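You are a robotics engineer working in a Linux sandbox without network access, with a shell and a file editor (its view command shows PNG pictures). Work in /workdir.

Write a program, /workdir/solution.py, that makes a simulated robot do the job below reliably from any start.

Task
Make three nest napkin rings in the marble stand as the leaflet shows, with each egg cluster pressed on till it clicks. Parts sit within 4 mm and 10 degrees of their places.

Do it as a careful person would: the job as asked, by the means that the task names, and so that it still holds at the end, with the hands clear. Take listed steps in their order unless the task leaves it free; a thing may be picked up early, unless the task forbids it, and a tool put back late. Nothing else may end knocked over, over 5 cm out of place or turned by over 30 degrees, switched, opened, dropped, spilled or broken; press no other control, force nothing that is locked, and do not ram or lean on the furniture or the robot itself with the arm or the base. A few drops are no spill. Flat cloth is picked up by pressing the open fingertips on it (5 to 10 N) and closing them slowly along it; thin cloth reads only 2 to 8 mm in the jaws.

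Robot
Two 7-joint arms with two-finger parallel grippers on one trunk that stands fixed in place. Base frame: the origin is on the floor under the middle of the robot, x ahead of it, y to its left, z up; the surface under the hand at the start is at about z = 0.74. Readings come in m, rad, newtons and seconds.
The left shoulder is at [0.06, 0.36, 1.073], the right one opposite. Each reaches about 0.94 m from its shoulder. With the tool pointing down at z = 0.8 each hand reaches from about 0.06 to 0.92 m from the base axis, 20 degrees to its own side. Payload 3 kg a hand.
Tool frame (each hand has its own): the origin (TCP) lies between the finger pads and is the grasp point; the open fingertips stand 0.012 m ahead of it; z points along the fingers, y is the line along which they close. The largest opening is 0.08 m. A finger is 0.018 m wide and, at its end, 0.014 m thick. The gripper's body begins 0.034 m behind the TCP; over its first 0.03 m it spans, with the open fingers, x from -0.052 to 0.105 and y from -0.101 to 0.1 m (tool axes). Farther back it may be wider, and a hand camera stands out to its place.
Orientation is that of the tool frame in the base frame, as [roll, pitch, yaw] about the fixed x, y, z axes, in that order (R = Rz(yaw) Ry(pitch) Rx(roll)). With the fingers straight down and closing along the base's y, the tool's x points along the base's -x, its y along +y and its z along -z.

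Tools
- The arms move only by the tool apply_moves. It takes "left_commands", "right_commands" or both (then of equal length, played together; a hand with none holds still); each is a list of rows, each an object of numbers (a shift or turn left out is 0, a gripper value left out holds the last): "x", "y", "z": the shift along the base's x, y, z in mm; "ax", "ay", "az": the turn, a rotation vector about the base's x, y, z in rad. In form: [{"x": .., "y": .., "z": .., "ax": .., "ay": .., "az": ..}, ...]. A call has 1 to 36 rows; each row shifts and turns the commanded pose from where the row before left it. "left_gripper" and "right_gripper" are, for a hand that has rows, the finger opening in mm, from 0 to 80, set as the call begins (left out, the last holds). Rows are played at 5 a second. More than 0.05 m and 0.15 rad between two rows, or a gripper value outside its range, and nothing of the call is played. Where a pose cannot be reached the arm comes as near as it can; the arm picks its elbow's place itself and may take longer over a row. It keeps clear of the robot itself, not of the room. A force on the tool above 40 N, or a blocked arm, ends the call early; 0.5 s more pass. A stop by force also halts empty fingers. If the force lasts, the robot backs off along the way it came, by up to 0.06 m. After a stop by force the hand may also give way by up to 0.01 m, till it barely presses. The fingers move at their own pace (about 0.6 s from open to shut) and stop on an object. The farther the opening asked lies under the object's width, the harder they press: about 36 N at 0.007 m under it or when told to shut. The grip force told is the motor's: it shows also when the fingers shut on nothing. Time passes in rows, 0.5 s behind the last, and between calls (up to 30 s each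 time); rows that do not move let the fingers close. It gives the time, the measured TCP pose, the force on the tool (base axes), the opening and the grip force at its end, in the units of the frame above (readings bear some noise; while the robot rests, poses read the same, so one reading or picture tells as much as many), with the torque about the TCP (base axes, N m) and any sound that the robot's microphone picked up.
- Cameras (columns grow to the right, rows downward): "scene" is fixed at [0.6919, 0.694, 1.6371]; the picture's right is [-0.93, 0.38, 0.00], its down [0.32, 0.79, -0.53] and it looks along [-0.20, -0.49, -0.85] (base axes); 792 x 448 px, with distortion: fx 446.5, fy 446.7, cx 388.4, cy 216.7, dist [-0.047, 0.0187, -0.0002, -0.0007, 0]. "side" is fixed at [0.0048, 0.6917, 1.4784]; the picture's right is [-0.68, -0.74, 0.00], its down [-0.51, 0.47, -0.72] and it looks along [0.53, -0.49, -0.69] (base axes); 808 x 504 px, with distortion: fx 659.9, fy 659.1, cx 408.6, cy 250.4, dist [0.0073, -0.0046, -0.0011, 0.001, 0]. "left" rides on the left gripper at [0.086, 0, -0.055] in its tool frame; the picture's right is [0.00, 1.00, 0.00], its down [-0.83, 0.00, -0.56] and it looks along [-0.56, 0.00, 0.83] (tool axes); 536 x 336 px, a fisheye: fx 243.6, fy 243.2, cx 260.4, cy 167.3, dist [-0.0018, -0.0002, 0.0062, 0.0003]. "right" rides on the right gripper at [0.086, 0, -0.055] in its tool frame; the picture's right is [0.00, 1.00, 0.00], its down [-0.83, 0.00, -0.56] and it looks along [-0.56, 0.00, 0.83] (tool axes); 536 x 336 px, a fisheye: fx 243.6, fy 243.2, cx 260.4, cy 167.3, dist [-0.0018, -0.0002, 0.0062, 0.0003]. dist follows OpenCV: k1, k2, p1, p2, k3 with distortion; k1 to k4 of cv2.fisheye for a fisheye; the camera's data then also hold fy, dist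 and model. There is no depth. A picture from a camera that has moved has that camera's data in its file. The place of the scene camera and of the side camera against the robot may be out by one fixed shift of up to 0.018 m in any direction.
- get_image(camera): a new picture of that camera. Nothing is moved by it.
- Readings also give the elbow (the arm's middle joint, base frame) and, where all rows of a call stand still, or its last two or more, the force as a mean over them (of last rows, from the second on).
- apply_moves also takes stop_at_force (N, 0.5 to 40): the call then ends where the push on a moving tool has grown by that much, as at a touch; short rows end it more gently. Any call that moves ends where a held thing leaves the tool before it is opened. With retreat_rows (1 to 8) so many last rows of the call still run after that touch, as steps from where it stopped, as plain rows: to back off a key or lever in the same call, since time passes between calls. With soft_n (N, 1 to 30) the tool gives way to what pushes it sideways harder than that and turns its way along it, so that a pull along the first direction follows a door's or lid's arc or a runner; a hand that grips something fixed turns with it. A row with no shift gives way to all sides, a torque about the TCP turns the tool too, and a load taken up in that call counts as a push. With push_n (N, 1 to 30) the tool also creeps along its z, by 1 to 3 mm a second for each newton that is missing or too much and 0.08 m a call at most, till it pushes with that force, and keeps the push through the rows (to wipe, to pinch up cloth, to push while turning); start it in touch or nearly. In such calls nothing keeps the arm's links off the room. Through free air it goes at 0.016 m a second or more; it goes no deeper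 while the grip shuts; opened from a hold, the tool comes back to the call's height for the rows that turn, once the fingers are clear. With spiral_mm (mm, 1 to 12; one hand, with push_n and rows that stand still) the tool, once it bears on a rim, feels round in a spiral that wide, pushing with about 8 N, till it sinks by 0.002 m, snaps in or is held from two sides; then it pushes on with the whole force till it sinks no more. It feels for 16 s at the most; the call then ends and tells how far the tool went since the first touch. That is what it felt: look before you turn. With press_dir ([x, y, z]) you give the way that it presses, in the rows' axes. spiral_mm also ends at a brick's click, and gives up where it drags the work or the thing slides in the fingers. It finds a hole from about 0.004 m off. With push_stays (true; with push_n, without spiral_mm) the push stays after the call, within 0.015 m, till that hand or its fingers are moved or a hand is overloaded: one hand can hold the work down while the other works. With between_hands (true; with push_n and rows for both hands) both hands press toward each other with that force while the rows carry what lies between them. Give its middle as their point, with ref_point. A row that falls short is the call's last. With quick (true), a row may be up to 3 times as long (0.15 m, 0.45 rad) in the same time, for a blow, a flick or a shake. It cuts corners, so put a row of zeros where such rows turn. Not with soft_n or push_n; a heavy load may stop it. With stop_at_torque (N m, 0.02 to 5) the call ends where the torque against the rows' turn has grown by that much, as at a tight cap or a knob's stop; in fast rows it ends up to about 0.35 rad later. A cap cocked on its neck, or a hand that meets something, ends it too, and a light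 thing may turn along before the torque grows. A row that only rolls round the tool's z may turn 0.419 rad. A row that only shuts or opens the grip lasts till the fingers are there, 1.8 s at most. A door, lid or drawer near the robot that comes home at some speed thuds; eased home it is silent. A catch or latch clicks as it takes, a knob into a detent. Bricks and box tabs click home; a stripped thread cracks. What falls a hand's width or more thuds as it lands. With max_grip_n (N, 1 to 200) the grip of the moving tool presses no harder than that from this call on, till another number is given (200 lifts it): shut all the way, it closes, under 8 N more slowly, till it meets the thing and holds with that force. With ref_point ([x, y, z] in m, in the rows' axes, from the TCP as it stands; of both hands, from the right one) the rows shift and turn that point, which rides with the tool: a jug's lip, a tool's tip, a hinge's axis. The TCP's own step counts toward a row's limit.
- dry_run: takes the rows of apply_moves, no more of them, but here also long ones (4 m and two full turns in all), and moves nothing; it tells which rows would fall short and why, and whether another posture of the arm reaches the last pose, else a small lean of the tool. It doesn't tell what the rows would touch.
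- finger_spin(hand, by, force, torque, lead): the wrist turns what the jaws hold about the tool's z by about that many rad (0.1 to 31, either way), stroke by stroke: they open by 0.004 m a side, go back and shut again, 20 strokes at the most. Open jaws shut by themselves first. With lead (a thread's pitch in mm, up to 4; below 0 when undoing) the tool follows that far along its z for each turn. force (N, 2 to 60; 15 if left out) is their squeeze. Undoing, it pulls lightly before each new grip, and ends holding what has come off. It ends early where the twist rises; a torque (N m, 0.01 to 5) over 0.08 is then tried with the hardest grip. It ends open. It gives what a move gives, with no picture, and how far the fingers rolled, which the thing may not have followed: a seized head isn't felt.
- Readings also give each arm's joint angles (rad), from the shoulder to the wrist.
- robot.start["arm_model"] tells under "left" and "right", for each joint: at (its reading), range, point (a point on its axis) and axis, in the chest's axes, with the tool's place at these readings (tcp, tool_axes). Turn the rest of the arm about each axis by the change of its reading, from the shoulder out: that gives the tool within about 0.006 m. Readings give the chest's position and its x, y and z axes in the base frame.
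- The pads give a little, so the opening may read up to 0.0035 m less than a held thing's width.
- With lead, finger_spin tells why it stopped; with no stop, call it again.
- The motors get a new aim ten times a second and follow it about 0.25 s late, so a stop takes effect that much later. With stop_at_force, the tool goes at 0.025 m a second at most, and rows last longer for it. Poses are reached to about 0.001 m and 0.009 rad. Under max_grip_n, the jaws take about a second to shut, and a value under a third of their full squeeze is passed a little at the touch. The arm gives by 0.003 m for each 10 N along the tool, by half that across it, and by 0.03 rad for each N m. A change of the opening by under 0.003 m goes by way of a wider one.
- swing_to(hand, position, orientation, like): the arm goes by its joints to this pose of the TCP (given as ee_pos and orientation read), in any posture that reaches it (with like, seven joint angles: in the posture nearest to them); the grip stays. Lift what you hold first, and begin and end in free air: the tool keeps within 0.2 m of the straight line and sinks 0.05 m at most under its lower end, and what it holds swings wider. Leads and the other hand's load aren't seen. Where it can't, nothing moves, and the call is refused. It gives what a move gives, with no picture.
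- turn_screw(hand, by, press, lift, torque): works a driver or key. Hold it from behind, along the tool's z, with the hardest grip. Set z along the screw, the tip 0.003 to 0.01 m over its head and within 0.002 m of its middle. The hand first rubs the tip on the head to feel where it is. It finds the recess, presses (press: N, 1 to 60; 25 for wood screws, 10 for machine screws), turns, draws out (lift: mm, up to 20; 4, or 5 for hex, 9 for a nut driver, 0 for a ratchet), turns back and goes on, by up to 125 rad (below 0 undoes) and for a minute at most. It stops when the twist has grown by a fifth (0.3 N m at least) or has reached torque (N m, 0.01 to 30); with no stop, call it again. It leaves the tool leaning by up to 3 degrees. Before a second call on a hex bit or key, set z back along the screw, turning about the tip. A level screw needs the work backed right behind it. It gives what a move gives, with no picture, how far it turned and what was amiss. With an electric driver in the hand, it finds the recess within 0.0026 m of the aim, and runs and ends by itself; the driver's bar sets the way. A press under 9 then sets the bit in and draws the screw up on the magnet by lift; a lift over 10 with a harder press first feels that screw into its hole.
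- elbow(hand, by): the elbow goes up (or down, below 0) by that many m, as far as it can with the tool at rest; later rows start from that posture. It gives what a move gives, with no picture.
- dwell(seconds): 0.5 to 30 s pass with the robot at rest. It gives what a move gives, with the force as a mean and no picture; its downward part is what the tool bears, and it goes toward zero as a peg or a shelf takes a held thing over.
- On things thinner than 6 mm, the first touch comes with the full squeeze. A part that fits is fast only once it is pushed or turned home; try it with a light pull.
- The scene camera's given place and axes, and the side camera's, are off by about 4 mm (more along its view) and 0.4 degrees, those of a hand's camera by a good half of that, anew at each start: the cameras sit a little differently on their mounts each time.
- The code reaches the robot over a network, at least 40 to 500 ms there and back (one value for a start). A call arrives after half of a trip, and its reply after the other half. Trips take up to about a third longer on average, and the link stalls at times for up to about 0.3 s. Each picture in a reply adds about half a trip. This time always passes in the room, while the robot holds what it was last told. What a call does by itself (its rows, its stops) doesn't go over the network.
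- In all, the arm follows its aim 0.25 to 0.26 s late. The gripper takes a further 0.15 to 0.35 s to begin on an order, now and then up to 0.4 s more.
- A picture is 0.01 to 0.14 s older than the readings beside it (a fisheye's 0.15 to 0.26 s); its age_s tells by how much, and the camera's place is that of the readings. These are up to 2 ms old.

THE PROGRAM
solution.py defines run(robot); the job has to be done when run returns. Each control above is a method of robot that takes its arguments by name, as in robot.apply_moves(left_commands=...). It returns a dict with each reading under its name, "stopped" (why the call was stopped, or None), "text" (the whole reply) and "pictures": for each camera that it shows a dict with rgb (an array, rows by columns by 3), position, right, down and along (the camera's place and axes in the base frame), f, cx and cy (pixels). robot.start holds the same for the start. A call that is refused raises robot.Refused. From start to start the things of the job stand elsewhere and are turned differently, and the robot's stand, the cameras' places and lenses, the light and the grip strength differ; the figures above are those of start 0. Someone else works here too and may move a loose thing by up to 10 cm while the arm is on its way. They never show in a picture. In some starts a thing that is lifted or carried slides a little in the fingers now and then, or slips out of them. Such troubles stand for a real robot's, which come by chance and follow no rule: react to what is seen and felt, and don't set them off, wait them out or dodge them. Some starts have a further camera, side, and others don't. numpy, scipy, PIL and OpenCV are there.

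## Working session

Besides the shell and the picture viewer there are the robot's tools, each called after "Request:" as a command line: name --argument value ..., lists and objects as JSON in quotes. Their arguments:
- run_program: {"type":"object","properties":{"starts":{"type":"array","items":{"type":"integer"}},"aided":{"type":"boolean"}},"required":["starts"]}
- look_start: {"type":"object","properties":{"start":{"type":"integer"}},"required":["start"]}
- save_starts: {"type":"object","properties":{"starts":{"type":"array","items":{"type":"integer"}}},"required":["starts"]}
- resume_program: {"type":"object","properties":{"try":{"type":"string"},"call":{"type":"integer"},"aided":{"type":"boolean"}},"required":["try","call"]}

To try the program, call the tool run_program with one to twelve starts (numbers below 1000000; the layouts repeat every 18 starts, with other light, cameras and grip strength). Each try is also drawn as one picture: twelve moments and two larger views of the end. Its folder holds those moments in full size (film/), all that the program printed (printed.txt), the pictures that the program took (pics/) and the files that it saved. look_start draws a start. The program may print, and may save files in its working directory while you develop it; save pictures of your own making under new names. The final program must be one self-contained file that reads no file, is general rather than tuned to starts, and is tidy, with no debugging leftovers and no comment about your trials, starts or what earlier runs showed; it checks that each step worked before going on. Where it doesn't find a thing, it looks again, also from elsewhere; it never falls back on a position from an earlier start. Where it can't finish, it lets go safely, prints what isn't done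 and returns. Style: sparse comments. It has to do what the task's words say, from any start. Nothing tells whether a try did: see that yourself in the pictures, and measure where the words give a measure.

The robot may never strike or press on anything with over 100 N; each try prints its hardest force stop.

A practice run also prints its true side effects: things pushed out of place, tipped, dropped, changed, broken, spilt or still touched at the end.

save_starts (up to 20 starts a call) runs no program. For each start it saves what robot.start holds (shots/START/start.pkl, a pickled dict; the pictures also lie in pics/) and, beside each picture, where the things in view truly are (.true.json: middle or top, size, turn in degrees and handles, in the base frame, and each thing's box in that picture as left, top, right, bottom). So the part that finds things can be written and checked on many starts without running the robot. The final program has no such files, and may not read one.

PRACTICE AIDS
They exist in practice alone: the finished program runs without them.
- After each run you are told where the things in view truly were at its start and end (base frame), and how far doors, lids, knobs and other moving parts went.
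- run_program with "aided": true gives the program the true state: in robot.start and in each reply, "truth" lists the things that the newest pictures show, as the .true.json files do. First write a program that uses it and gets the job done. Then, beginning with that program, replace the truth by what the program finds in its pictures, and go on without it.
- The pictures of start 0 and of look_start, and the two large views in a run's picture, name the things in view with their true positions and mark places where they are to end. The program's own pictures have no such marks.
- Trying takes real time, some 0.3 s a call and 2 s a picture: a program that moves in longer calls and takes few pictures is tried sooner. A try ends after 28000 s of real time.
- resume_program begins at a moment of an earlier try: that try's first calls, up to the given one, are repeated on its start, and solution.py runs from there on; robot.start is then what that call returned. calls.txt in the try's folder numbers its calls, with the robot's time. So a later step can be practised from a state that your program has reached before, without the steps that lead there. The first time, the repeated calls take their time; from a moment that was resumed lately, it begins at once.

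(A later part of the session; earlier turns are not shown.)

```bash
cd /workdir && cat build.sh && wc -l src/*.py && cat src/a_shapes.py src/b_view.py
```

```text
#!/bin/sh
cd /workdir
if [ "$1" = final ]; then cat src/[a-y]_*.py > solution.py; else cat src/*.py > solution.py; fi
python -c "import ast;ast.parse(open('solution.py').read())" && wc -l solution.py
  299 src/a_shapes.py
  155 src/b_view.py
  158 src/c_fit.py
  114 src/d_find.py
  173 src/e_arm.py
   94 src/f_site.py
  253 src/g_job.py
   61 src/z_dev.py
 1307 total
"""Make three nest napkin rings in the marble stand.

Lengths are in mm, with heights counted from the table top, and angles are in radians.
"""
import itertools
from functools import cached_property
from types import SimpleNamespace

import cv2
import numpy as np
from scipy.spatial import cKDTree
from scipy.spatial.transform import Rotation

UP = np.array([0.0, 0.0, 1.0])
DOWN = np.diag([-1.0, 1.0, -1.0])
TABLE_GUESS = 740.0
rad = np.radians


def turn(vector):
    return cv2.Rodrigues(np.asarray(vector, float))[0]


def spin(angle):
    return turn(UP * angle)


def between(first, second):
    """Rotation vector that takes the first orientation to the second."""
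    return Rotation.from_matrix(second @ first.T).as_rotvec()


def wrap(angle, period=2 * np.pi):
    return (angle + period / 2) % period - period / 2


def length(x, y):
    return np.sqrt(x * x + y * y)


def unit(vector):
    return vector / (np.linalg.norm(vector, axis=-1, keepdims=True) + 1e-12)


def apart(first, second):
    return float(length(first[0] - second[0], first[1] - second[1]))


class Pose:
    def __init__(self, p=(0, 0, 0), R=None):
        self.p = np.array(p, float)
        self.R = np.eye(3) if R is None else R

    def __matmul__(self, other):
        return Pose(self.world(other.p), self.R @ other.R)

    def inverse(self):
        return Pose(-self.p @ self.R, self.R.T)

    def world(self, points):
        return np.asarray(points) @ self.R.T + self.p

    def local(self, points):
        return (points - self.p) @ self.R

    def shifted(self, step):
        return Pose(self.p + step, self.R)

    def raised(self, by):
        return self.shifted(UP * by)

    def at_height(self, z):
        return self.raised(z - self.p[2])

    def turned(self, angle):
        return Pose(self.p, spin(angle) @ self.R)

    def angle_to(self, other):
        return float(np.linalg.norm(between(self.R, other.R)))

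    @property
    def yaw(self):
        return float(np.arctan2(self.R[1, 0], self.R[0, 0]))

    @property
    def tilt(self):
        return float(np.arccos(np.clip(self.R[2, 2], -1, 1)))


# Shapes. Outlines are rows of point and tangent, with the origin under the middle of the thing.

def circle(radius, z, count=36, start=0.0, end=2 * np.pi):
    a = start + (np.arange(count) + 0.5) / count * (end - start)
    c, s = np.cos(a), np.sin(a)
    return np.c_[radius * c, radius * s, np.full(count, z), -s, c, np.zeros(count)]


def line(start, end, count):
    start, end = np.array(start, float), np.array(end, float)
    share = (np.arange(count)[:, None] + 0.5) / count
    return np.c_[start + share * (end - start), np.tile(unit(end - start), (count, 1))]


def rectangle(a, b, z, count_a, count_b):
    return np.vstack([line([-a, s * b, z], [a, s * b, z], count_a) for s in (-1, 1)]
                     + [line([s * a, -b, z], [s * a, b, z], count_b) for s in (-1, 1)])


def flanks(radius, low, high, eye, count):
    """The two outline edges of an upright cylinder."""
    towards = np.arctan2(eye[1], eye[0])
    aside = np.arccos(min(1.0, radius / (length(eye[0], eye[1]) + 1e-9)))
    feet = [radius * np.array([np.cos(a), np.sin(a)]) for a in (towards - aside, towards + aside)]
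    return np.vstack([line([*foot, low], [*foot, high], count) for foot in feet])


def ellipsoid(centre, radii, eye, count):
    view = (eye - centre) / radii
    distance = np.linalg.norm(view)
    u = unit(np.cross(view, [1.0, 0.013, 0.007]))
    v = np.cross(view / distance, u)
    a = np.arange(count)[:, None] / count * 2 * np.pi
    rim = view / distance ** 2 + np.sqrt(1 - distance ** -2) * (np.cos(a) * u + np.sin(a) * v)
    return np.c_[centre + radii * rim, unit((np.cos(a) * v - np.sin(a) * u) * radii)]


def moved(outline, step):
    return outline + np.r_[step, 0, 0, 0]


def dots(*outlines):
    return np.vstack(outlines)[:, :3]


class Hoop:
    name = "hoop"
    period = np.pi
    height = 66.0
    outer, inner, half_width, middle, disc = 23.9, 21.9, 11.0, 21.6, 47.4

    def __init__(self):
        self.patches = [("pale", dots(*(self.upright(circle(self.outer, y, 14, -1, np.pi + 1)) for y in (-6, 6))))]
        rims = [self.upright(circle(self.outer, y, 16, -1.3, np.pi + 1.3)) for y in (-11, 0, 11)]
        self.hull = dots(*rims, circle(2, 56, 3), circle(2, self.height, 3), rectangle(9, 11, 0, 2, 0))

    def upright(self, outline):
        return moved(outline[:, [0, 2, 1, 3, 5, 4]], [0, 0, self.middle])

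    def outline(self, eye):
        away = np.arctan2(-eye[1], -eye[0])
        parts = [circle(8.5, self.disc, 20), flanks(2.0, self.disc + 1, self.height - 1.5, eye, 16),
                 circle(1.6, self.height - 0.6, 4, away - 0.8, away + 0.8),
                 self.upright(flanks(self.outer, -10, 10, eye[[0, 2]] - [0, self.middle], 8))]
        for y in (-self.half_width, self.half_width):
            parts += [self.upright(circle(r, y, 32, -1.1, np.pi + 1.1)) for r in (self.outer, self.inner)]
            parts.append(line([-9, y, 0], [9, y, 0], 4))
        return np.vstack(parts)

    def inside(self, x, y, z):
        ring, axis = length(x, z - self.middle), length(x, y)
        band = (ring < self.outer - 0.3) & ((ring > self.inner + 0.3) | (z < 1.7))
        return (band & (abs(y) < self.half_width - 0.3) & (z > 0.2)
                | (axis < 8.2) & (abs(z - self.disc + 1.7) < 1.5)
                | (axis < 1.6) & (z > self.disc - 1) & (z < self.height - 1))


class Fern:
    """The leaves lie along y."""
    name = "fern"
    period = np.pi
    height = 8.6
    radius, leaf = 8.5, 5.0

    def __init__(self):
        ribs = [line([0, s * 12, self.leaf], [0, s * 38, self.leaf], 8) for s in (-1, 1)]
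        self.patches = [("green", dots(circle(5.5, self.height, 12))), ("green", dots(*ribs))]
        leaves = [line([s * 11.5, t * 12, 6], [s * 2, t * 52, 6], 6) for s in (-1, 1) for t in (-1, 1)]
        self.hull = dots(*leaves, circle(self.radius, 0, 8), circle(self.radius, self.height, 8))

    def outline(self, eye):
        return np.vstack([circle(self.radius, self.height), circle(self.radius, 0), circle(2.4, self.height, 14),
                          flanks(self.radius, 1, self.height - 1, eye, 4)])

    def inside(self, x, y, z):
        leaves = (abs(z - self.leaf) < 1) & (abs(x) < np.minimum(0.6 * abs(y), 16 - 0.3 * abs(y)))
        return leaves | (length(x, y) < self.radius - 0.2) & (z > 0.1) & (z < self.height - 0.1)


class Nest:
    name = "nest"
    period = 0.0
    height = 13.0
    outer, inner, floor, floor_z, foot = 24.3, 20.2, 16.8, 3.7, 20.2
    patches = [("brown", dots(circle(21, height, 16), circle(11, floor_z, 12)))]
    hull = dots(circle(25.5, height + 1, 24), circle(12, height, 6), circle(foot, 0, 16))

    def outline(self, eye):
        return np.vstack([circle(self.outer, self.height, 48), circle(self.inner, self.height, 40),
                          circle(self.floor, self.floor_z, 24), circle(2.4, self.floor_z, 12), circle(self.foot, 0, 48)])

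    def inside(self, x, y, z):
        r = length(x, y)
        wall = self.floor + (self.inner - self.floor) * (z - self.floor_z) / (self.height - self.floor_z)
        return ((z > 0.1) & (z < self.height - 0.2) & (r < self.foot + (self.outer - self.foot) * z / self.height - 0.3)
                & ((z < self.floor_z - 0.2) | (r > wall + 0.3)))


class Eggs:
    name = "egg cluster"
    period = 2 * np.pi / 3
    height = 25.5
    base, blue = 12.3, 2
    radii = np.array([7.4, 7.4, 11.6])
    centres = dots(circle(9.35, 13.4, 3, -np.pi / 3, 5 * np.pi / 3))
    tops = centres[:, None] + dots(circle(3, 7, 6))
    patches = [("shell", np.vstack(tops))]
    hull = dots(*(centres[:, None] + dots(circle(7.4, 0, 8), circle(4, 10, 8))), dots(circle(base, 0, 10)))

    def outline(self, eye):
        return np.vstack([ellipsoid(c, self.radii, eye, 32) for c in self.centres] + [circle(self.base, 0)])

    def inside(self, x, y, z):
        a, _, b = self.radii
        eggs = [((x - c[0]) ** 2 + (y - c[1]) ** 2) / a ** 2 + (z - c[2]) ** 2 / b ** 2 < 0.95 for c in self.centres]
        return np.any(eggs, axis=0) | (length(x, y) < self.base - 0.3) & (z > 0.1) & (z < 2)


class Stand:
    name = "stand"
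    period = np.pi
    height, floor = 22.0, 11.0
    pockets = (-100.0, 0.0, 100.0)
    pocket = np.vstack([rectangle(22.9, 11.8, height, 16, 9), rectangle(22.4, 11.45, floor, 16, 9)])
    patches = [("pale", dots(rectangle(138, 23, height, 20, 3)))]
    hull = dots(rectangle(150, 32, height, 40, 8), rectangle(134, 12, height, 24, 2), rectangle(150, 32, 0, 20, 4))

    def outline(self, eye):
        return np.vstack([rectangle(149.5, 31.5, self.height, 44, 20), rectangle(150, 32, 0, 26, 12)])

    def inside(self, x, y, z):
        pocket = (abs(wrap(x, 100.0)) < 23.1) & (abs(y) < 12) & (z > self.floor - 0.2)
        return (abs(x) < 149.2) & (abs(y) < 31.2) & (z < self.height - 0.2) & ~pocket


class Leaflet:
    """The sheet leans back along x; the origin is the middle of its lower edge."""
    name = "leaflet"
    period = 2 * np.pi
    half_width = 210.0
    slope = np.array([np.cos(rad(62)), 0, np.sin(rad(62))])

    def __init__(self):
        self.patches = [("pale", dots(*(self.across(up, 20, -15) for up in (14, 60, 100))))]
        sheet = [self.across(up, 46, 20) for up in np.r_[0:150:10, 150:311:20]]
        sides = [line([193, y, 0], self.slope * up + [0, y, 0], 12) for y in (-225, 225) for up in range(0, 301, 30)]
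        self.hull = dots(*sheet, *sides)

    def across(self, up, count, margin=0.0):
        side = np.array([0, self.half_width + margin, 0])
        return line(self.slope * up - side, self.slope * up + side, count)

    def outline(self, eye):
        ends = [np.array([0, s * self.half_width, 0]) for s in (-1, 1)]
        return np.vstack([self.across(0, 60)] + [line(end, end + self.slope * 90, 20) for end in ends])

    def inside(self, x, y, z):
        return np.zeros(x.shape, bool)


HOOP, FERN, NEST, EGGS, STAND, LEAFLET = Hoop(), Fern(), Nest(), Eggs(), Stand(), Leaflet()
PARTS = (HOOP, FERN, NEST, EGGS)
SEAT = {HOOP: 11.0, FERN: 58.6, NEST: 67.2, EGGS: 72.0}


class Ring:
    """A pocket of the stand with the first so many parts in their places."""
    period = np.pi

    def __init__(self, count):
        self.parts = PARTS[:count]
        self.top = SEAT[HOOP] + HOOP.height if count else STAND.height
        if count:
            last = self.parts[-1]
            self.patches = [(colour, points + UP * SEAT[last]) for colour, points in last.patches]
            self.hull = np.vstack([part.hull + UP * SEAT[part] for part in self.parts])
        else:
            self.hull = dots(rectangle(32, 21, STAND.height, 8, 5))
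            self.patches = [("pale", self.hull)]

    def outline(self, eye):
        if not self.parts:
            return np.vstack([STAND.pocket, rectangle(48, 31.5, STAND.height, 14, 0)])
        return np.vstack([moved(part.outline(eye - UP * SEAT[part]), UP * SEAT[part]) for part in self.parts])

    def inside(self, x, y, z):
        return np.any([STAND.inside(x, y, z)] + [part.inside(x, y, z - SEAT[part]) for part in self.parts], axis=0)


RINGS = [Ring(count) for count in range(len(PARTS) + 1)]


# Pictures.

LENS = Pose([86.0, 0.0, -55.0], np.array([[0, 1, 0], [-0.8268, 0, -0.5625], [-0.5625, 0, 0.8268]]).T)


def ramp(value, low, high):
    return np.clip((value - low) / (high - low), 0, 1)


def lookup(image, uv, method=cv2.INTER_LINEAR):
    count = uv.size // 2
    flat = np.zeros((count // 256 * 256 + 256, 2), np.float32)
    flat[:count] = uv.reshape(-1, 2)
    found = cv2.remap(image, flat.reshape(-1, 256, 2), None, method, borderMode=cv2.BORDER_REPLICATE)
    return found.reshape(len(flat), -1)[:count].reshape(uv.shape[:-1] + image.shape[2:])


def grid(z, step):
    """Level points over everything that the arms can reach, rows along x and columns along y."""
    x, y = np.meshgrid(np.arange(200.0, 1100.0, step), np.arange(-600.0, 900.0, step), indexing="ij")
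    return np.dstack([x, y, np.full(x.shape, z)])


class View:
    """A picture from a hand's camera.

    Its mount holds the camera's error in its own axes (mm, then centiradians) and the table's height;
    tone is how the table looked to this camera before.
    """

    def __init__(self, picture, gap, mount, tone=None):
        self.data, self.gap, self.mount, self.usual_tone = picture, gap, mount, tone
        axes = np.array([picture["right"], picture["down"], picture["along"]], float).T
        self.stated = Pose(np.array(picture["position"]) * 1000, Rotation.from_matrix(axes).as_matrix())
        self.rgb = np.asarray(picture["rgb"], np.float32)
        self.image = np.sqrt(self.rgb + 4)

    @property
    def tool(self):
        return self.stated.raised(-self.mount[6]) @ LENS.inverse()

    @property
    def camera(self):
        return self.stated.raised(-self.mount[6]) @ Pose(self.mount[:3], turn(self.mount[3:6] / 100))

    def project(self, points):
        x, y, z = np.moveaxis(self.camera.local(points), -1, 0)
        lens, k = self.data, self.data["dist"]
        r = length(x, y) + 1e-9
        angle = np.arctan2(r, z)
        a2 = angle * angle
        scale = angle * (1 + a2 * (k[0] + a2 * (k[1] + a2 * (k[2] + a2 * k[3])))) / r
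        return np.stack([x * scale * lens["f"] + lens["cx"], y * scale * lens["fy"] + lens["cy"]], -1)

    def normals(self, points, tangents):
        uv = self.project(points)
        return uv, unit(self.project(points + 0.1 * tangents) - uv)[:, ::-1] * [1, -1]

    def shadow(self, points):
        """A mask of what the convex hull of the points covers in the picture."""
        mask = np.zeros(self.rgb.shape[:2], np.uint8)
        cv2.fillConvexPoly(mask, cv2.convexHull(np.round(self.project(points)).astype(np.int32)), 1)
        return mask

    @cached_property
    def clear(self):
        """1 where the picture shows the room, 0 on the hand itself and outside the lens."""
        mask = np.zeros(self.rgb.shape[:2], np.uint8)
        cv2.circle(mask, (round(self.data["cx"]), round(self.data["cy"])), round(1.06 * self.data["f"]), 1, -1)
        mask[:3] = mask[-3:] = mask[:, :3] = mask[:, -3:] = 0
        tip = [(0, 12), (14, 12), (0, -8), (15, -8)]
        root = [(5, -8), (17, -8), (13, -30), (29, -30)]
        pieces = [[(x, s * (self.gap / 2 + y), z) for x in (-10, 10) for y, z in corners]
                  for s in (-1, 1) for corners in (tip, root)]
        pieces += [list(itertools.product((-21, 21), (y, y + 10), (z, z - 20)))
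                   for y in range(-105, 100, 10) for z in (-33, -53, -73)]
        for piece in pieces:
            mask[self.shadow(self.tool.world(piece)) > 0] = 0
        return cv2.erode(mask, np.ones((3, 3), np.uint8)).astype(np.float32)

    def hide(self, points):
        self.clear[cv2.dilate(self.shadow(points), np.ones((5, 5), np.uint8)) > 0] = 0

    def sees(self, uv):
        return lookup(self.clear, uv) > 0.99

    @cached_property
    def tones(self):
        """Per pixel, on a log scale: red against green, blue against green, and brightness."""
        red, green, blue = np.moveaxis(np.log(cv2.GaussianBlur(self.rgb, (0, 0), 0.8) + 6), 2, 0)
        return np.dstack([red - green, blue - green, green])

    @cached_property
    def table_tone(self):
        ground = grid(0, 8)
        uv = self.project(ground[np.linalg.norm(ground - self.camera.p, axis=2) < 480])
        samples = lookup(self.tones, uv[self.sees(uv)])
        tone = np.median(samples, axis=0) if self.usual_tone is None else self.usual_tone
        for _ in range(3):
            alike = samples[length(*(samples - tone).T[:2]) < 0.1]
            if len(alike) > 25:
                tone = np.median(alike, axis=0)
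        return tone

    @cached_property
    def colours(self):
        """Soft masks of the parts' colours, judged against the table's own. Lamps change warmth, but hardly hue."""
        red, blue, light = np.moveaxis(self.tones - self.table_tone, 2, 0)
        hue, warmth = 0.9 * red + 0.45 * blue, 0.45 * red - 0.9 * blue
        green = ramp(-red, 0.15, 0.3) * ramp(-blue, 0.15, 0.3)
        return {"table": ramp(length(hue, 0.4 * warmth), 0.125, 0.065),
                "green": green,
                "brown": ramp(-blue, 0.04, 0.12) * ramp(-hue, 0.02, 0.06) * ramp(-red, 0.24, 0.14) * ramp(-light, 0.1, 0.4),
                "pale": ramp(-red, 0.05, 0.13) * ramp(abs(blue), 0.23, 0.14),
                "shell": ramp(-red, 0.08, 0.16) * (1 - green),
                "cool": blue - red}

    @cached_property
    def grain(self):
        """Edge direction (as a double angle) times how distinct the edge is."""
        image = cv2.GaussianBlur(self.image, (0, 0), 0.7)
        gx, gy = cv2.Sobel(image, cv2.CV_32F, 1, 0) / 8, cv2.Sobel(image, cv2.CV_32F, 0, 1) / 8
        terms = np.dstack([(gx * gx - gy * gy).sum(2), 2 * (gx * gy).sum(2), (gx * gx + gy * gy).sum(2)])
        terms = cv2.GaussianBlur(terms, (0, 0), 0.6)
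        return terms[..., :2] / (terms[..., 2:] + 0.25 ** 2)

    def agreement(self, uv, normals):
        """Per outline point, how well the picture has an edge of that direction there (-1 to 1)."""
        wanted = np.c_[normals[:, 0] ** 2 - normals[:, 1] ** 2, 2 * normals[:, 0] * normals[:, 1]]
        return (lookup(self.grain, uv) * wanted).sum(-1)

    def edges(self, uv, normals, reach):
        """The best edge within reach along each normal, and a weight for it."""
        steps = np.arange(-reach - 1, reach + 1.01, 0.5)
        across = uv[:, None] + steps[:, None] * normals[:, None]
        along = normals[:, None, ::-1] * [1, -1]
        profile = sum(lookup(self.image, across + s * along, cv2.INTER_CUBIC) for s in (-1, 0, 1)) / 3
        slope = np.linalg.norm(profile[:, 2:] - profile[:, :-2], axis=2)
        before, here, after, steps = slope[:, :-2], slope[:, 1:-1], slope[:, 2:], steps[2:-2]
        merit = ((here >= before) & (here >= after)) * np.sqrt(here) * np.exp(-0.5 * (steps / reach) ** 2)
        pick = np.arange(len(uv)), merit.argmax(1)
        a, b, c = before[pick], here[pick], after[pick]
        offset = steps[pick[1]] + np.clip(0.25 * (a - c) / np.minimum(a - 2 * b + c, -1e-6), -0.25, 0.25)
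        return uv + offset[:, None] * normals, (merit[pick] > 0) * ramp(b, 0, 0.6) ** 2


def visible(shape, pose, view):
    """The outline points and tangents of a shape that the view can see, in the shape's own frame."""
    eye = pose.local(view.camera.p)
    outline = shape.outline(eye)
    outline = outline[view.sees(view.project(pose.world(outline[:, :3])))]
    rays = outline[:, None, :3] + unit(eye - outline[:, :3])[:, None] * np.r_[1:12:0.9, 12:66:1.3][:, None]
    return outline[~shape.inside(*np.moveaxis(rays, -1, 0)).any(1)]
```

```bash
cd /workdir && cat src/c_fit.py src/d_find.py
```

```text
# Fitting shapes to pictures.

ON_TABLE = np.array([20, 20, 0, 0, 0, 1.0])


class Match:
    """A shape's pose in a view, the edges that support it and how well it fits."""

    def __init__(self, shape, pose, view):
        self.shape, self.pose, self.view = shape, pose, view
        outline = visible(shape, pose, view)
        self.points = outline[:, :3]
        uv, self.normals = view.normals(pose.world(self.points), outline[:, 3:] @ pose.R.T)
        self.targets, self.weights = view.edges(uv, self.normals, 1.5)
        self.edge = float(view.agreement(uv, self.normals).sum() / max(len(uv), 40))
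        self.colour = float(colouring(shape, pose, view, np.zeros((1, 3)))[0])
        self.score = self.edge * min(1.0, self.colour / 0.7)


def ranked(matches):
    return sorted(matches, key=lambda match: -match.score)


def colouring(shape, pose, view, shifts):
    """How well the shape's colours show in the view, for each shift of the pose."""
    shares = []
    for colour, points in shape.patches:
        uv = view.project(pose.world(points) + shifts[:, None])
        seen = view.sees(uv)
        shares.append((lookup(view.colours[colour], uv) * seen).sum(1) / np.maximum(seen.sum(1), 0.4 * len(points)))
    return np.mean(shares, axis=0)


def search(shape, guess, view, plane, radius, swing):
    """The three likeliest poses that a shift in the plane and a swing about its z make of the guess."""
    step = max(0.7, 1.5 * np.linalg.norm(guess.p - view.camera.p) / view.data["f"], radius / 20)
    ticks = np.arange(-(radius // step), radius // step + 1) * step
    shifts = np.array([(x, y, 0) for x in ticks for y in ticks if length(x, y) <= radius]) @ plane.R.T
    relative = plane.inverse() @ guess
    size = np.linalg.norm(relative.world(shape.hull)[:, :2], axis=1).max()
    found = []
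    for angle in np.linspace(-swing, swing, 2 * int(np.ceil(swing * size / step / 2.2)) + 1):
        pose = plane @ Pose(R=spin(angle)) @ relative
        outline = visible(shape, pose, view)
        if len(outline) < 12:
            continue
        outline = outline[::1 + len(outline) // 130]
        points = pose.world(outline[:, :3])
        normals = view.normals(points, outline[:, 3:] @ pose.R.T)[1]
        uv = view.project(points + shifts[:, None])
        edge = (view.agreement(uv, normals) * view.sees(uv)).mean(1)
        merit = edge * (0.2 + colouring(shape, pose, view, shifts))
        found += [(merit[i], angle, pose.shifted(shifts[i])) for i in np.argsort(-merit)[:12]]
    best = []
    for _, angle, pose in sorted(found, key=lambda item: -item[0]):
        if all(np.linalg.norm(pose.p - other.p) + abs(angle - a) * size > 3.5 * step for a, other in best):
            best.append((angle, pose))
        if len(best) == 3:
            break
    return [pose for _, pose in best]


def refine(shape, pose, view, freedom, frame=None):
    """Pull the outline onto the edges. Freedom is the likely shift and turn along the axes of the frame."""
    frame = frame or Pose(pose.p)
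    total = np.zeros(6)
    for reach in (3, 2, 1.5, 1.5):
        outline = visible(shape, pose, view)
        if len(outline) < 12:
            break
        points = pose.world(outline[:, :3])
        uv, normals = view.normals(points, outline[:, 3:] @ pose.R.T)
        targets, weights = view.edges(uv, normals, reach)
        miss = ((targets - uv) * normals).sum(1)
        pull = np.stack([((view.project(points + 0.1 * axis) - uv) * normals).sum(1) * 10 for axis in frame.R.T], 1)
        effect = np.c_[pull, np.cross(frame.local(points), pull)] * freedom
        step = np.zeros(6)
        for _ in range(4):
            trust = weights / (1 + ((miss - effect @ step) / (reach / 3)) ** 2)
            step = np.linalg.solve(effect.T @ (effect * trust[:, None]) + np.eye(6), effect.T @ (trust * miss) - total)
        total += step
        pose = frame @ Pose(step[:3] * freedom[:3], turn(step[3:] * freedom[3:])) @ frame.inverse() @ pose
    return pose


def along_leaves(pose, view):
    """A fern's pose, turned about the hub so that it lies along the leaves."""
    for width in (24, 18, 16):
        x, y = np.meshgrid(np.arange(-width, width + 0.1, 0.5), np.r_[-48:-12:0.5, 12.5:48.1:0.5])
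        uv = view.project(pose.world(np.dstack([x, y, np.full(x.shape, FERN.leaf)])))
        seen = view.sees(uv)
        green = lookup(view.colours["green"], uv) * (seen & seen[:, ::-1])
        if green.sum() > 200:
            pose = pose @ Pose(R=spin(-np.arctan((green * x * y).sum() / (green * y * y).sum())))
    return pose


def by_blue_egg(pose, view):
    """A cluster's pose, turned so that its blue egg is the bluest one in the picture."""
    coolness = np.median(lookup(view.colours["cool"], view.project(pose.world(EGGS.tops))), axis=1)
    return pose @ Pose(R=spin((coolness.argmax() - EGGS.blue) * EGGS.period))


def locate(shape, guess, view, radius, swing=np.pi):
    """The best match of an upright shape near a guess, or None if it is out of sight."""
    round_outline = shape in (FERN, NEST)
    matches = []
    for pose in search(shape, guess, view, Pose(guess.p), radius, 0.0 if round_outline else min(swing, shape.period / 2)):
        pose = refine(shape, pose, view, ON_TABLE * [1, 1, 1, 1, 1, not round_outline])
        if shape is FERN:
            pose = along_leaves(pose, view)
        if shape is EGGS:
            pose = by_blue_egg(pose, view)
        matches.append(Match(shape, pose, view))
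    return max(matches, key=lambda match: match.score, default=None)


def locate_held(shape, guess, view):
    """The match of a part in the fingers, where it may have slid along the pads or swung between them."""
    def match_from(pose):
        freedom = np.array([0.25, 0.3, 0.25, 0.003, 0.03, 0.0 if shape is NEST else 0.02])
        pose = refine(shape, pose, view, freedom, view.tool)
        return Match(shape, along_leaves(pose, view) if shape is FERN else pose, view)

    def merit(match):
        return match.score - 0.012 * np.linalg.norm(match.pose.p - guess.p)

    steady = match_from(guess)
    pads = view.tool @ Pose(R=turn([np.pi / 2, 0, 0]))
    slid = max(map(match_from, search(shape, guess, view, pads, 12, 0.3)), key=merit, default=steady)
    return slid if merit(slid) > merit(steady) + 0.08 else steady


def calibrate(mount, groups):
    """Adjust a camera's mount, in place, so that each group of matches shows one thing on the table."""
    def misses(x):
        mount[:] = x[:7]
        out = []
        for group, (px, py, yaw) in zip(groups, x[7:].reshape(-1, 3)):
            for match in group:
                twist = wrap(group[0].pose.yaw - match.pose.yaw, match.shape.period or 1e-9) + yaw / 100
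                pose = Pose([px, py, 0], spin(twist) @ match.pose.R)
                out.append(((match.view.project(pose.world(match.points)) - match.targets) * match.normals).sum(1))
        return np.concatenate(out)

    x = np.r_[mount, np.ravel([[*group[0].pose.p[:2], 0] for group in groups])]
    expected = np.r_[np.zeros(6), TABLE_GUESS, x[7:]]
    stiffness = np.r_[2, 2, 2, 10, 10, 10, 2, np.full(3 * len(groups), 0.02)]
    weights = np.concatenate([match.weights for group in groups for match in group])
    for scale in (8, 3, 1.5, 1, 0.6, 0.6):
        miss = misses(x)
        effect = np.stack([(misses(x + 0.01 * e) - miss) * 100 for e in np.eye(len(x))], 1)
        trust = weights / (1 + (miss / scale) ** 2)
        x -= np.linalg.solve(effect.T @ (effect * trust[:, None]) + np.diag(stiffness),
                             effect.T @ (trust * miss) + stiffness * (x - expected))
    mount[:] = x[:7]


# Finding things on the table.

class Chart:
    """A top view at one height; each cell comes from the nearest camera that sees it past the screens."""
    step = 4.0

    def __init__(self, views, z, screens=()):
        self.points = grid(z, self.step)
        nearest = np.full(self.points.shape[:2], 650.0)
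        self.layers = {name: np.zeros(nearest.shape, np.float32) for name in views[0].colours}
        for view in views:
            uv = view.project(self.points)
            distance = np.linalg.norm(self.points - view.camera.p, axis=2)
            better = view.sees(uv) & (distance < nearest)
            for screen in screens:
                better &= lookup(view.shadow(screen), uv) == 0
            nearest[better] = distance[better]
            for name, layer in self.layers.items():
                layer[better] = lookup(view.colours[name], uv[better])

    def table_outline(self):
        mask = cv2.morphologyEx(np.uint8(self.layers["table"] > 0.5), cv2.MORPH_OPEN, np.ones((5, 5), np.uint8))
        largest = max(cv2.findContours(mask, cv2.RETR_EXTERNAL, cv2.CHAIN_APPROX_SIMPLE)[0], key=cv2.contourArea)
        return np.array([self.points[row, column, :2] for column, row in cv2.convexHull(largest)[:, 0]])

    def peaks(self, pattern, angles, outline, count, spacing):
        """The poses within the outline where a pattern of (colour, points, weight) fits best."""
        cells = np.argwhere(cv2.erode(self.layers["table"], np.ones((3, 3))) < 0.5)
        cells = cells[within(outline, self.points[tuple(cells.T)], 30)]
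        pad, width = 70, self.points.shape[1] + 140
        index = (cells + pad) @ [width, 1]
        scores = np.zeros((len(angles), len(cells)))
        for colour, points, weight in pattern:
            layer = np.pad(self.layers[colour], pad).ravel()
            for score, angle in zip(scores, angles):
                offsets = np.round((points @ spin(angle).T)[:, :2] / self.step).astype(int) @ [width, 1]
                score += weight * layer[offsets[:, None] + index].mean(0)
        best, poses = scores.max(0), []
        while len(poses) < count and best.max(initial=0) > 0.45:
            i = best.argmax()
            poses.append(Pose(self.points[tuple(cells[i])], spin(angles[scores[:, i].argmax()])))
            best[np.linalg.norm(cells - cells[i], axis=1) * self.step < spacing] = 0
        return poses


def within(outline, points, margin=0.0):
    """Whether points lie inside a convex level outline, by at least the margin."""
    inward = unit(np.roll(outline, -1, axis=0) - outline)[:, ::-1] * [1, -1]
    inward *= np.sign(((outline.mean(0) - outline) * inward).sum(1))[:, None]
    return (points[..., :2] @ inward.T - (outline * inward).sum(1)).min(-1) > margin


def row_at(x, count=30):
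    return dots(line([x, -205, 0], [x, 205, 0], count))


PATTERNS = {
    STAND: [("pale", dots(rectangle(140, 22, 0, 16, 3)), 0.6), ("table", dots(rectangle(140, 22, 0, 16, 3)), -0.5),
            ("table", dots(rectangle(170, 52, 0, 12, 6)), 0.4)],
    LEAFLET: [("pale", row_at(10), 0.25), ("pale", row_at(100), 0.25), ("table", row_at(-10), 0.3),
              ("table", np.array([(x, y, 0) for x in (4, 14) for y in (-240, -225, 225, 240)]), 0.2)],
    HOOP: [("pale", dots(circle(7, 0, 12)), 0.7), ("table", dots(circle(40, 0)), 0.3)],
    FERN: [("green", dots(rectangle(2, 38, 0, 1, 12)), 0.7), ("table", dots(rectangle(21, 36, 0, 0, 10)), 0.3)],
    NEST: [("brown", dots(circle(14, 0, 12)), 0.7), ("table", dots(circle(36, 0)), 0.3)],
    EGGS: [("shell", dots(circle(8, 0, 12)), 0.7), ("table", dots(circle(32, 0)), 0.3)],
}


def confirm(shape, guesses, views, radius, swing):
    """Matches for the guesses, the most certain first. A doubtful one is tried in the next best views too."""
    def merit(pose, view):
        shown = view.sees(view.project(pose.world(shape.hull[shape.hull[:, 2] < 70]))).mean()
        return shown ** 2 / np.linalg.norm(pose.p - view.camera.p)

    matches = []
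    for guess in guesses:
        found = []
        for view in sorted(views, key=lambda view: -merit(guess, view))[:3]:
            found += filter(None, [locate(shape, guess.at_height(0), view, radius, swing)])
            if found and not 0.1 < found[-1].score < 0.5:
                break
        matches += ranked(found)[:1]
    return ranked(matches)


def find_fixtures(views, known_leaflet):
    """The table's outline, and matches of the stand and of the leaflet."""
    low = Chart(views, 0)
    outline = low.table_outline()
    guesses = low.peaks(PATTERNS[LEAFLET], rad(np.arange(-45, 46, 2)), outline, 3, 25) + known_leaflet
    leaflets = confirm(LEAFLET, guesses, views, 14, 0.03)
    high = Chart(views, STAND.height, [match.pose.world(LEAFLET.hull) for match in leaflets[:1]])
    guesses = high.peaks(PATTERNS[STAND], rad(np.arange(0, 180, 4)), outline, 3, 30)
    return outline, confirm(STAND, guesses, views, 16, 0.06), leaflets


def find_parts(views, outline, stand, leaflet, screens):
    """Matches of the loose parts, the most certain first."""
    matches = []
    for shape in reversed(PARTS):
        chart = Chart(views, shape.height / 2, screens)
        angles = rad(np.arange(0, 180, 10)) if shape is FERN else [0.0]
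        guesses = [guess for guess in chart.peaks(PATTERNS[shape], angles, outline, 10, 30)
                   if all(apart(guess.p, match.pose.p) > 20 for match in matches if match.score > 0.45)]
        matches += confirm(shape, guesses, views, 22 if shape is HOOP else 12, np.pi)
    kept = []
    for match in ranked(matches):
        on_stand = (abs(stand.local(match.pose.p)[:2]) < [156, 38]).all()
        on_leaflet = (abs(leaflet.local(match.pose.p)[:2] - [96, 0]) < [104, 225]).all()
        if match.score > 0.27 and not (on_stand or on_leaflet) and all(apart(match.pose.p, other.pose.p) > 28 for other in kept):
            kept.append(match)
    return kept
```

```bash
cd /workdir && cat src/e_arm.py src/f_site.py
```

```text
# The arms.

class Setback(Exception):
    """Something isn't as expected, so the table has to be looked over again."""


def level_tool(x, y, z, yaw=0.0, pitch=0.0):
    return Pose([x, y, z], spin(yaw) @ turn([0, pitch, 0]) @ DOWN)


def clearance(tool, gap, obstacles, load=None):
    """How far the hand, and the points that it carries, stay from the obstacles and the table, less a margin."""
    g = gap / 2
    boxes = [((-9, g, -8), (9, g + 14, 12), 1.5), ((-10, g, -34), (10, g + 27, -8), 1.5),
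             ((-21, 0, -110), (21, 101, -34), 6), ((-53, 0, -110), (0, 21, -45), 6),
             ((0, 0, -110), (110, 16, -48), 6), ((-75, 0, -300), (75, 75, -110), 6)]
    if load is not None:
        load = np.c_[load[:, 0], abs(load[:, 1]), load[:, 2]]
        boxes.append((load.min(0) * [1, 0, 1], load.max(0), 0))
    low, high, margin = (np.array(column, float) for column in zip(*boxes))
    local = tool.local(obstacles)
    local = local[(local ** 2).sum(1) < 330 ** 2]
    local[:, 1] = abs(local[:, 1])
    outside = np.maximum(np.maximum(low - local[:, None], local[:, None] - high), 0)
    nearest = (np.sqrt((outside ** 2).sum(2)) - margin).min(initial=100.0)
    corners = [(110, 16, -48), (110, -16, -48), (-53, 0, -45), (0, 101, -34), (0, -101, -34)]
    return min(nearest, tool.world(corners)[:, 2].min() - 10)


class Arm:
    TOOL_LENGTH, WRIST_OFFSET, SPAN = 207.0, 88.0, 719.0

    def __init__(self, robot, side):
        self.robot, self.side = robot, side
        self.sign = 1 if side == "left" else -1
        start = robot.start
        self.shoulder = 1000 * (np.array(start["chest position"]) + start["arm_model"][side]["point"][0])
        self.rest = level_tool(360, 440 * self.sign, 280)
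        self.mount = np.r_[np.zeros(6), TABLE_GUESS]
        self.calibrated = False
        self.bias = Pose()
        self.load = self.held = self.grasp = None
        self.read(start)
        self.command = self.reading
        self.tone = View(start["pictures"][side], self.gap, self.mount).table_tone

    def read(self, reply):
        self.reading = Pose(1000 * np.array(reply[f"{self.side}_ee_pos"]),
                            Rotation.from_euler("xyz", reply[f"{self.side}_orientation"]).as_matrix())
        self.gap = 1000 * reply[f"{self.side}_finger_gap"]
        self.stopped, self.text = reply["stopped"], reply["text"]

    @property
    def pose(self):
        """The tool's pose, made to agree with the latest picture."""
        return self.reading.raised(-self.mount[6]) @ self.bias

    @property
    def aim(self):
        """Where the tool was sent; it comes to rest a little to this side or that."""
        return self.command.raised(-self.mount[6]) @ self.bias

    def look(self):
        view = View(self.robot.get_image(camera=self.side)["pictures"][self.side], self.gap, self.mount, self.tone)
        self.bias = self.reading.raised(-self.mount[6]).inverse() @ view.tool
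        return view

    def twist(self, tool):
        """How far the last joint is from the middle of its range, and the yaw that the middle gives."""
        middle = np.arctan2(tool.p[1] - self.shoulder[1], tool.p[0] - self.shoulder[0]) - self.sign * rad(45)
        return wrap(np.arctan2(-tool.R[1, 0], -tool.R[0, 0]) - middle), middle

    def strain(self, tool):
        """A cost for how near this pose is to the arm's limits; infinite beyond them."""
        wrist = tool.p + UP * self.mount[6] - self.TOOL_LENGTH * tool.R[:, 2] - self.shoulder
        along = wrist @ tool.R[:, 2]
        slack = self.SPAN - length(along, np.sqrt(wrist @ wrist - along ** 2) - self.WRIST_OFFSET)
        twist = abs(self.twist(tool)[0])
        if slack < 10 or twist > rad(150) or self.sign * tool.p[1] < -220 or tool.p[0] < 250:
            return np.inf
        return 0.12 * max(0.0, 50 - slack) + 0.4 * twist ** 2

    def sweep(self, start, goal, shares):
        """Poses on the straight way to the goal, turning so that the wrist stays within its range."""
        swing = sum(self.twist(goal)) - sum(self.twist(start))
        rest = between(start.R, spin(-swing) @ goal.R)
        return [Pose(start.p + s * (goal.p - start.p), spin(s * swing) @ turn(s * rest) @ start.R) for s in shares]

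    def steps(self, start, goal, stride, angle):
        """How many steps of that length and turn the way to the goal takes."""
        middle = self.sweep(start, goal, [0.5])[0]
        return max(np.linalg.norm(goal.p - start.p) / stride, 2 * start.angle_to(middle) / angle, 1e-6)

    def rows(self, poses):
        return [dict(zip(("x", "y", "z", "ax", "ay", "az"), map(float, np.r_[b.p - a.p, between(a.R, b.R)])))
                for a, b in zip(poses, poses[1:])]

    def play(self, poses, gap=None, **options):
        options[f"{self.side}_commands"] = self.rows(poses)
        if gap is not None:
            options[f"{self.side}_gripper"] = float(gap)
        self.read(self.robot.apply_moves(**options))
        end = Pose(self.command.p + poses[-1].p - poses[0].p, poses[-1].R @ poses[0].R.T @ self.command.R)
        if self.stopped:
            way = unit(end.p - self.command.p)
            end = end.shifted(way * (way @ (self.reading.p - end.p)))
        miss = self.reading.p - end.p
        trust = 1.0 if np.linalg.norm(miss) > 3 or end.angle_to(self.reading) > 0.04 else 0.25
        self.command = Pose(end.p + trust * miss, turn((1 - trust) * between(self.reading.R, end.R)) @ self.reading.R)
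        if self.load and (self.gap < 0.5 * self.grasp.width):
            name, self.load = self.load.name, None
            raise Setback(f"a {name} slipped out of the fingers")

    def glide(self, *goals, gap=None, still=0):
        """Move through free air by way of these poses, starting and ending gently."""
        way = [self.aim, *goals]
        marks = np.cumsum([0] + [self.steps(a, b, 17 if self.load else 28, 0.088) for a, b in zip(way, way[1:])])
        calls = int(marks[-1] // 30) + 1
        shares = (1 - np.cos(np.linspace(0, np.pi, int(marks[-1] / calls) + 4)[1:])) / 2
        for call in range(calls):
            places = np.interp((call + shares) / calls * marks[-1], marks, np.arange(len(way)))
            legs = np.minimum(places.astype(int), len(way) - 2)
            poses = [self.sweep(way[leg], way[leg + 1], [place - leg])[0] for place, leg in zip(places, legs)]
            self.play([self.aim] + poses + poses[-1:] * still, gap)
            if self.stopped:
                raise Setback(f"the {self.side} arm was stopped: {self.stopped}")

    def rise(self, by, still=0):
        self.glide(self.aim.raised(by), still=still)

    def feel(self, z, force, stride):
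        """Go straight down to a height, slowly and no farther than a touch. Tells whether there was one."""
        goal = self.aim.at_height(z)
        count = min(int(self.steps(self.aim, goal, stride, 1)) + 1, 36)
        self.play(self.sweep(self.aim, goal, np.linspace(0, 1, count + 1)), stop_at_force=force)
        return bool(self.stopped)

    def close(self):
        self.play([self.aim] * 8, 0, max_grip_n=20)

    def open(self, gap):
        self.load = None
        self.play([self.aim] * 5, gap)

    def travel(self, goal, obstacles, gap=None, still=0):
        """Go to the goal at the lowest level that is clear. A load goes up only where it has to."""
        start = self.aim
        load = self.held.world(self.load.hull) if self.load else None
        way = self.sweep(start, goal, np.linspace(0, 1, int(self.steps(start, goal, 12, 0.1)) + 2))
        width, levels = max(self.gap, gap or 0), []
        for pose in way:
            level = min(start.p[2], goal.p[2])
            while level < 360 and clearance(pose.at_height(level), width, obstacles, load) < 12:
                level += 6
            levels.append(level)
        levels[0], levels[-1] = max(levels[0], start.p[2]), max(levels[-1], goal.p[2])
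        slopes = (20 if self.load else 0) * abs(np.arange(len(way))[:, None] - np.arange(len(way)))
        way = [pose.at_height(level) for pose, level in zip(way, (levels - slopes).max(1))]
        if way[0].p[2] > start.p[2] + 3:
            self.glide(way[0])
        if way[-1].p[2] > goal.p[2] + 3:
            self.glide(*way[1:], gap=gap)
            way = [way[-1], goal]
        self.glide(*way[1:-1], goal, gap=gap, still=still)

    def can_follow(self, poses):
        """Whether the robot itself finds these poses within reach, one after the other."""
        way = [self.aim]
        for pose in poses:
            way += self.sweep(way[-1], pose, [1 / 3, 2 / 3, 1])
        return not any("would fall short" in key for key in self.robot.dry_run(**{f"{self.side}_commands": self.rows(way)}))


# Grasps, and what is known of the table.

class Grasp:
    """The tool's pose in a part's frame as it comes in and once it has closed.

    The two differ in a skewed grasp, where the closing fingers turn the part.
    """

    def __init__(self, width, opening, tips, yaw, pitch, aside=0.0, skew=0.0, by_post=False):
        self.width, self.opening, self.by_post = width, opening, by_post
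        contact = level_tool(0, 0, tips + 5 * np.cos(pitch) + 9 * abs(np.sin(pitch)), yaw, pitch)
        self.closed = contact @ Pose([0, aside, -7])
        self.tool = Pose(R=spin(skew)) @ self.closed
        self.cost = 20 * abs(pitch) + (8 + 8 * abs(skew) if skew else 0)


def all_grasps(width, opening, tips, yaws, **special):
    return [Grasp(width, opening, tips, yaw, pitch, **special) for yaw in rad(yaws) for pitch in rad([0, -12, 12, -22, 22])]


GRASPS = {
    HOOP: all_grasps(22, 46, 32, [0, 180]) + all_grasps(4, 24, 50, np.arange(0, 360, 30), by_post=True),
    FERN: [grasp for skew, opening in ((0, 34), (-25, 52), (25, 52), (-47, 70), (47, 70))
           for grasp in all_grasps(17, opening, 1.5, [90, 270], skew=rad(skew))],
    NEST: all_grasps(49.5, 70, 2.5, np.arange(0, 360, 20)),
    EGGS: all_grasps(27.5, 50, 10.5, [30, 150, 270], aside=2.3) + all_grasps(27.5, 50, 10.5, [90, 210, 330], aside=-2.3),
}


def cheapest(candidates, bound, cost):
    """The least cost and its candidate. The bound is a quick estimate that never exceeds the cost."""
    best = np.inf, None
    for estimate, candidate in sorted(((bound(candidate), candidate) for candidate in candidates), key=lambda pair: pair[0]):
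        if estimate >= best[0]:
            break
        best = min(best, (cost(candidate), candidate), key=lambda pair: pair[0])
    return best


def crowding(tool, opening, obstacles):
    """A cost for how near the hand comes to things on its way down to this pose; infinite if it would touch."""
    near = obstacles[length(*(obstacles - tool.p).T[:2]) < 220]
    room = clearance(tool, opening, np.vstack([near - UP * z for z in (0, 15, 40)]))
    return max(0.0, 10 - room) if room > 1 else np.inf


class Site:
    def __init__(self):
        self.stand = self.leaflet = self.outline = None
        self.loose = []
        self.built = [0] * len(STAND.pockets)

    def pocket(self, index):
        return self.stand @ Pose([STAND.pockets[index], 0, 0])

    def seats(self, shape, index):
        """The poses in which a part looks as it does in the leaflet."""
        count = {HOOP: 2, FERN: 2, NEST: 12, EGGS: 1}[shape]
        seat = self.pocket(index).raised(SEAT[shape])
        return [seat.turned(2 * np.pi * i / count) for i in range(count)]

    def fixtures(self, but=None):
        rings = [self.pocket(i).world(RINGS[count].hull) for i, count in enumerate(self.built) if i != but]
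        return [self.stand.world(STAND.hull), self.leaflet.world(LEAFLET.hull), *rings]

    def obstacles(self, but=None):
        """Points on everything, but for one loose part or the ring in one pocket. The table's far edges count as walls."""
        if self.leaflet is None:
            return np.zeros((0, 3))
        edge = dots(*(line([*a, 0], [*b, 0], int(apart(a, b) / 15) + 1)
                      for a, b in zip(self.outline, np.roll(self.outline, 1, axis=0))))
        walls = [edge[edge[:, 0] > self.outline[:, 0].min() + 100] + UP * z for z in range(0, 161, 40)]
        parts = [part.pose.world(part.shape.hull) for part in self.loose if part is not but]
        return np.vstack(self.fixtures(but) + walls + parts)

    def update(self, views):
        outline, stands, leaflets = find_fixtures(views, [self.leaflet] if self.leaflet else [])
        for name, matches in (("stand", stands), ("leaflet", leaflets)):
            if not matches or matches[0].score < 0.55:
                raise Setback(f"the {name} wasn't found")
        stand, heading = stands[0].pose, self.stand.yaw if self.stand else rad(-60)
        self.stand = stand.turned(wrap(stand.yaw - heading, np.pi) + heading - stand.yaw)
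        self.leaflet, self.outline = leaflets[0].pose, outline
        self.loose = find_parts(views, outline, self.stand, self.leaflet, self.fixtures())

    def free_spots(self):
        """Places on the table to put a part down, those with room and near the middle first."""
        spots, obstacles = grid(0, 25).reshape(-1, 3), self.obstacles()
        spots = spots[within(self.outline, spots, 90) & (spots[:, 0] > 360)]
        room = cKDTree(obstacles[:, :2]).query(spots[:, :2])[0]
        merit = np.minimum(room, 85) - 0.08 * length(spots[:, 0] - 520, spots[:, 1] - self.stand.p[1] / 2)
        return [spots[i] for i in np.argsort(-merit) if room[i] > 58]
```

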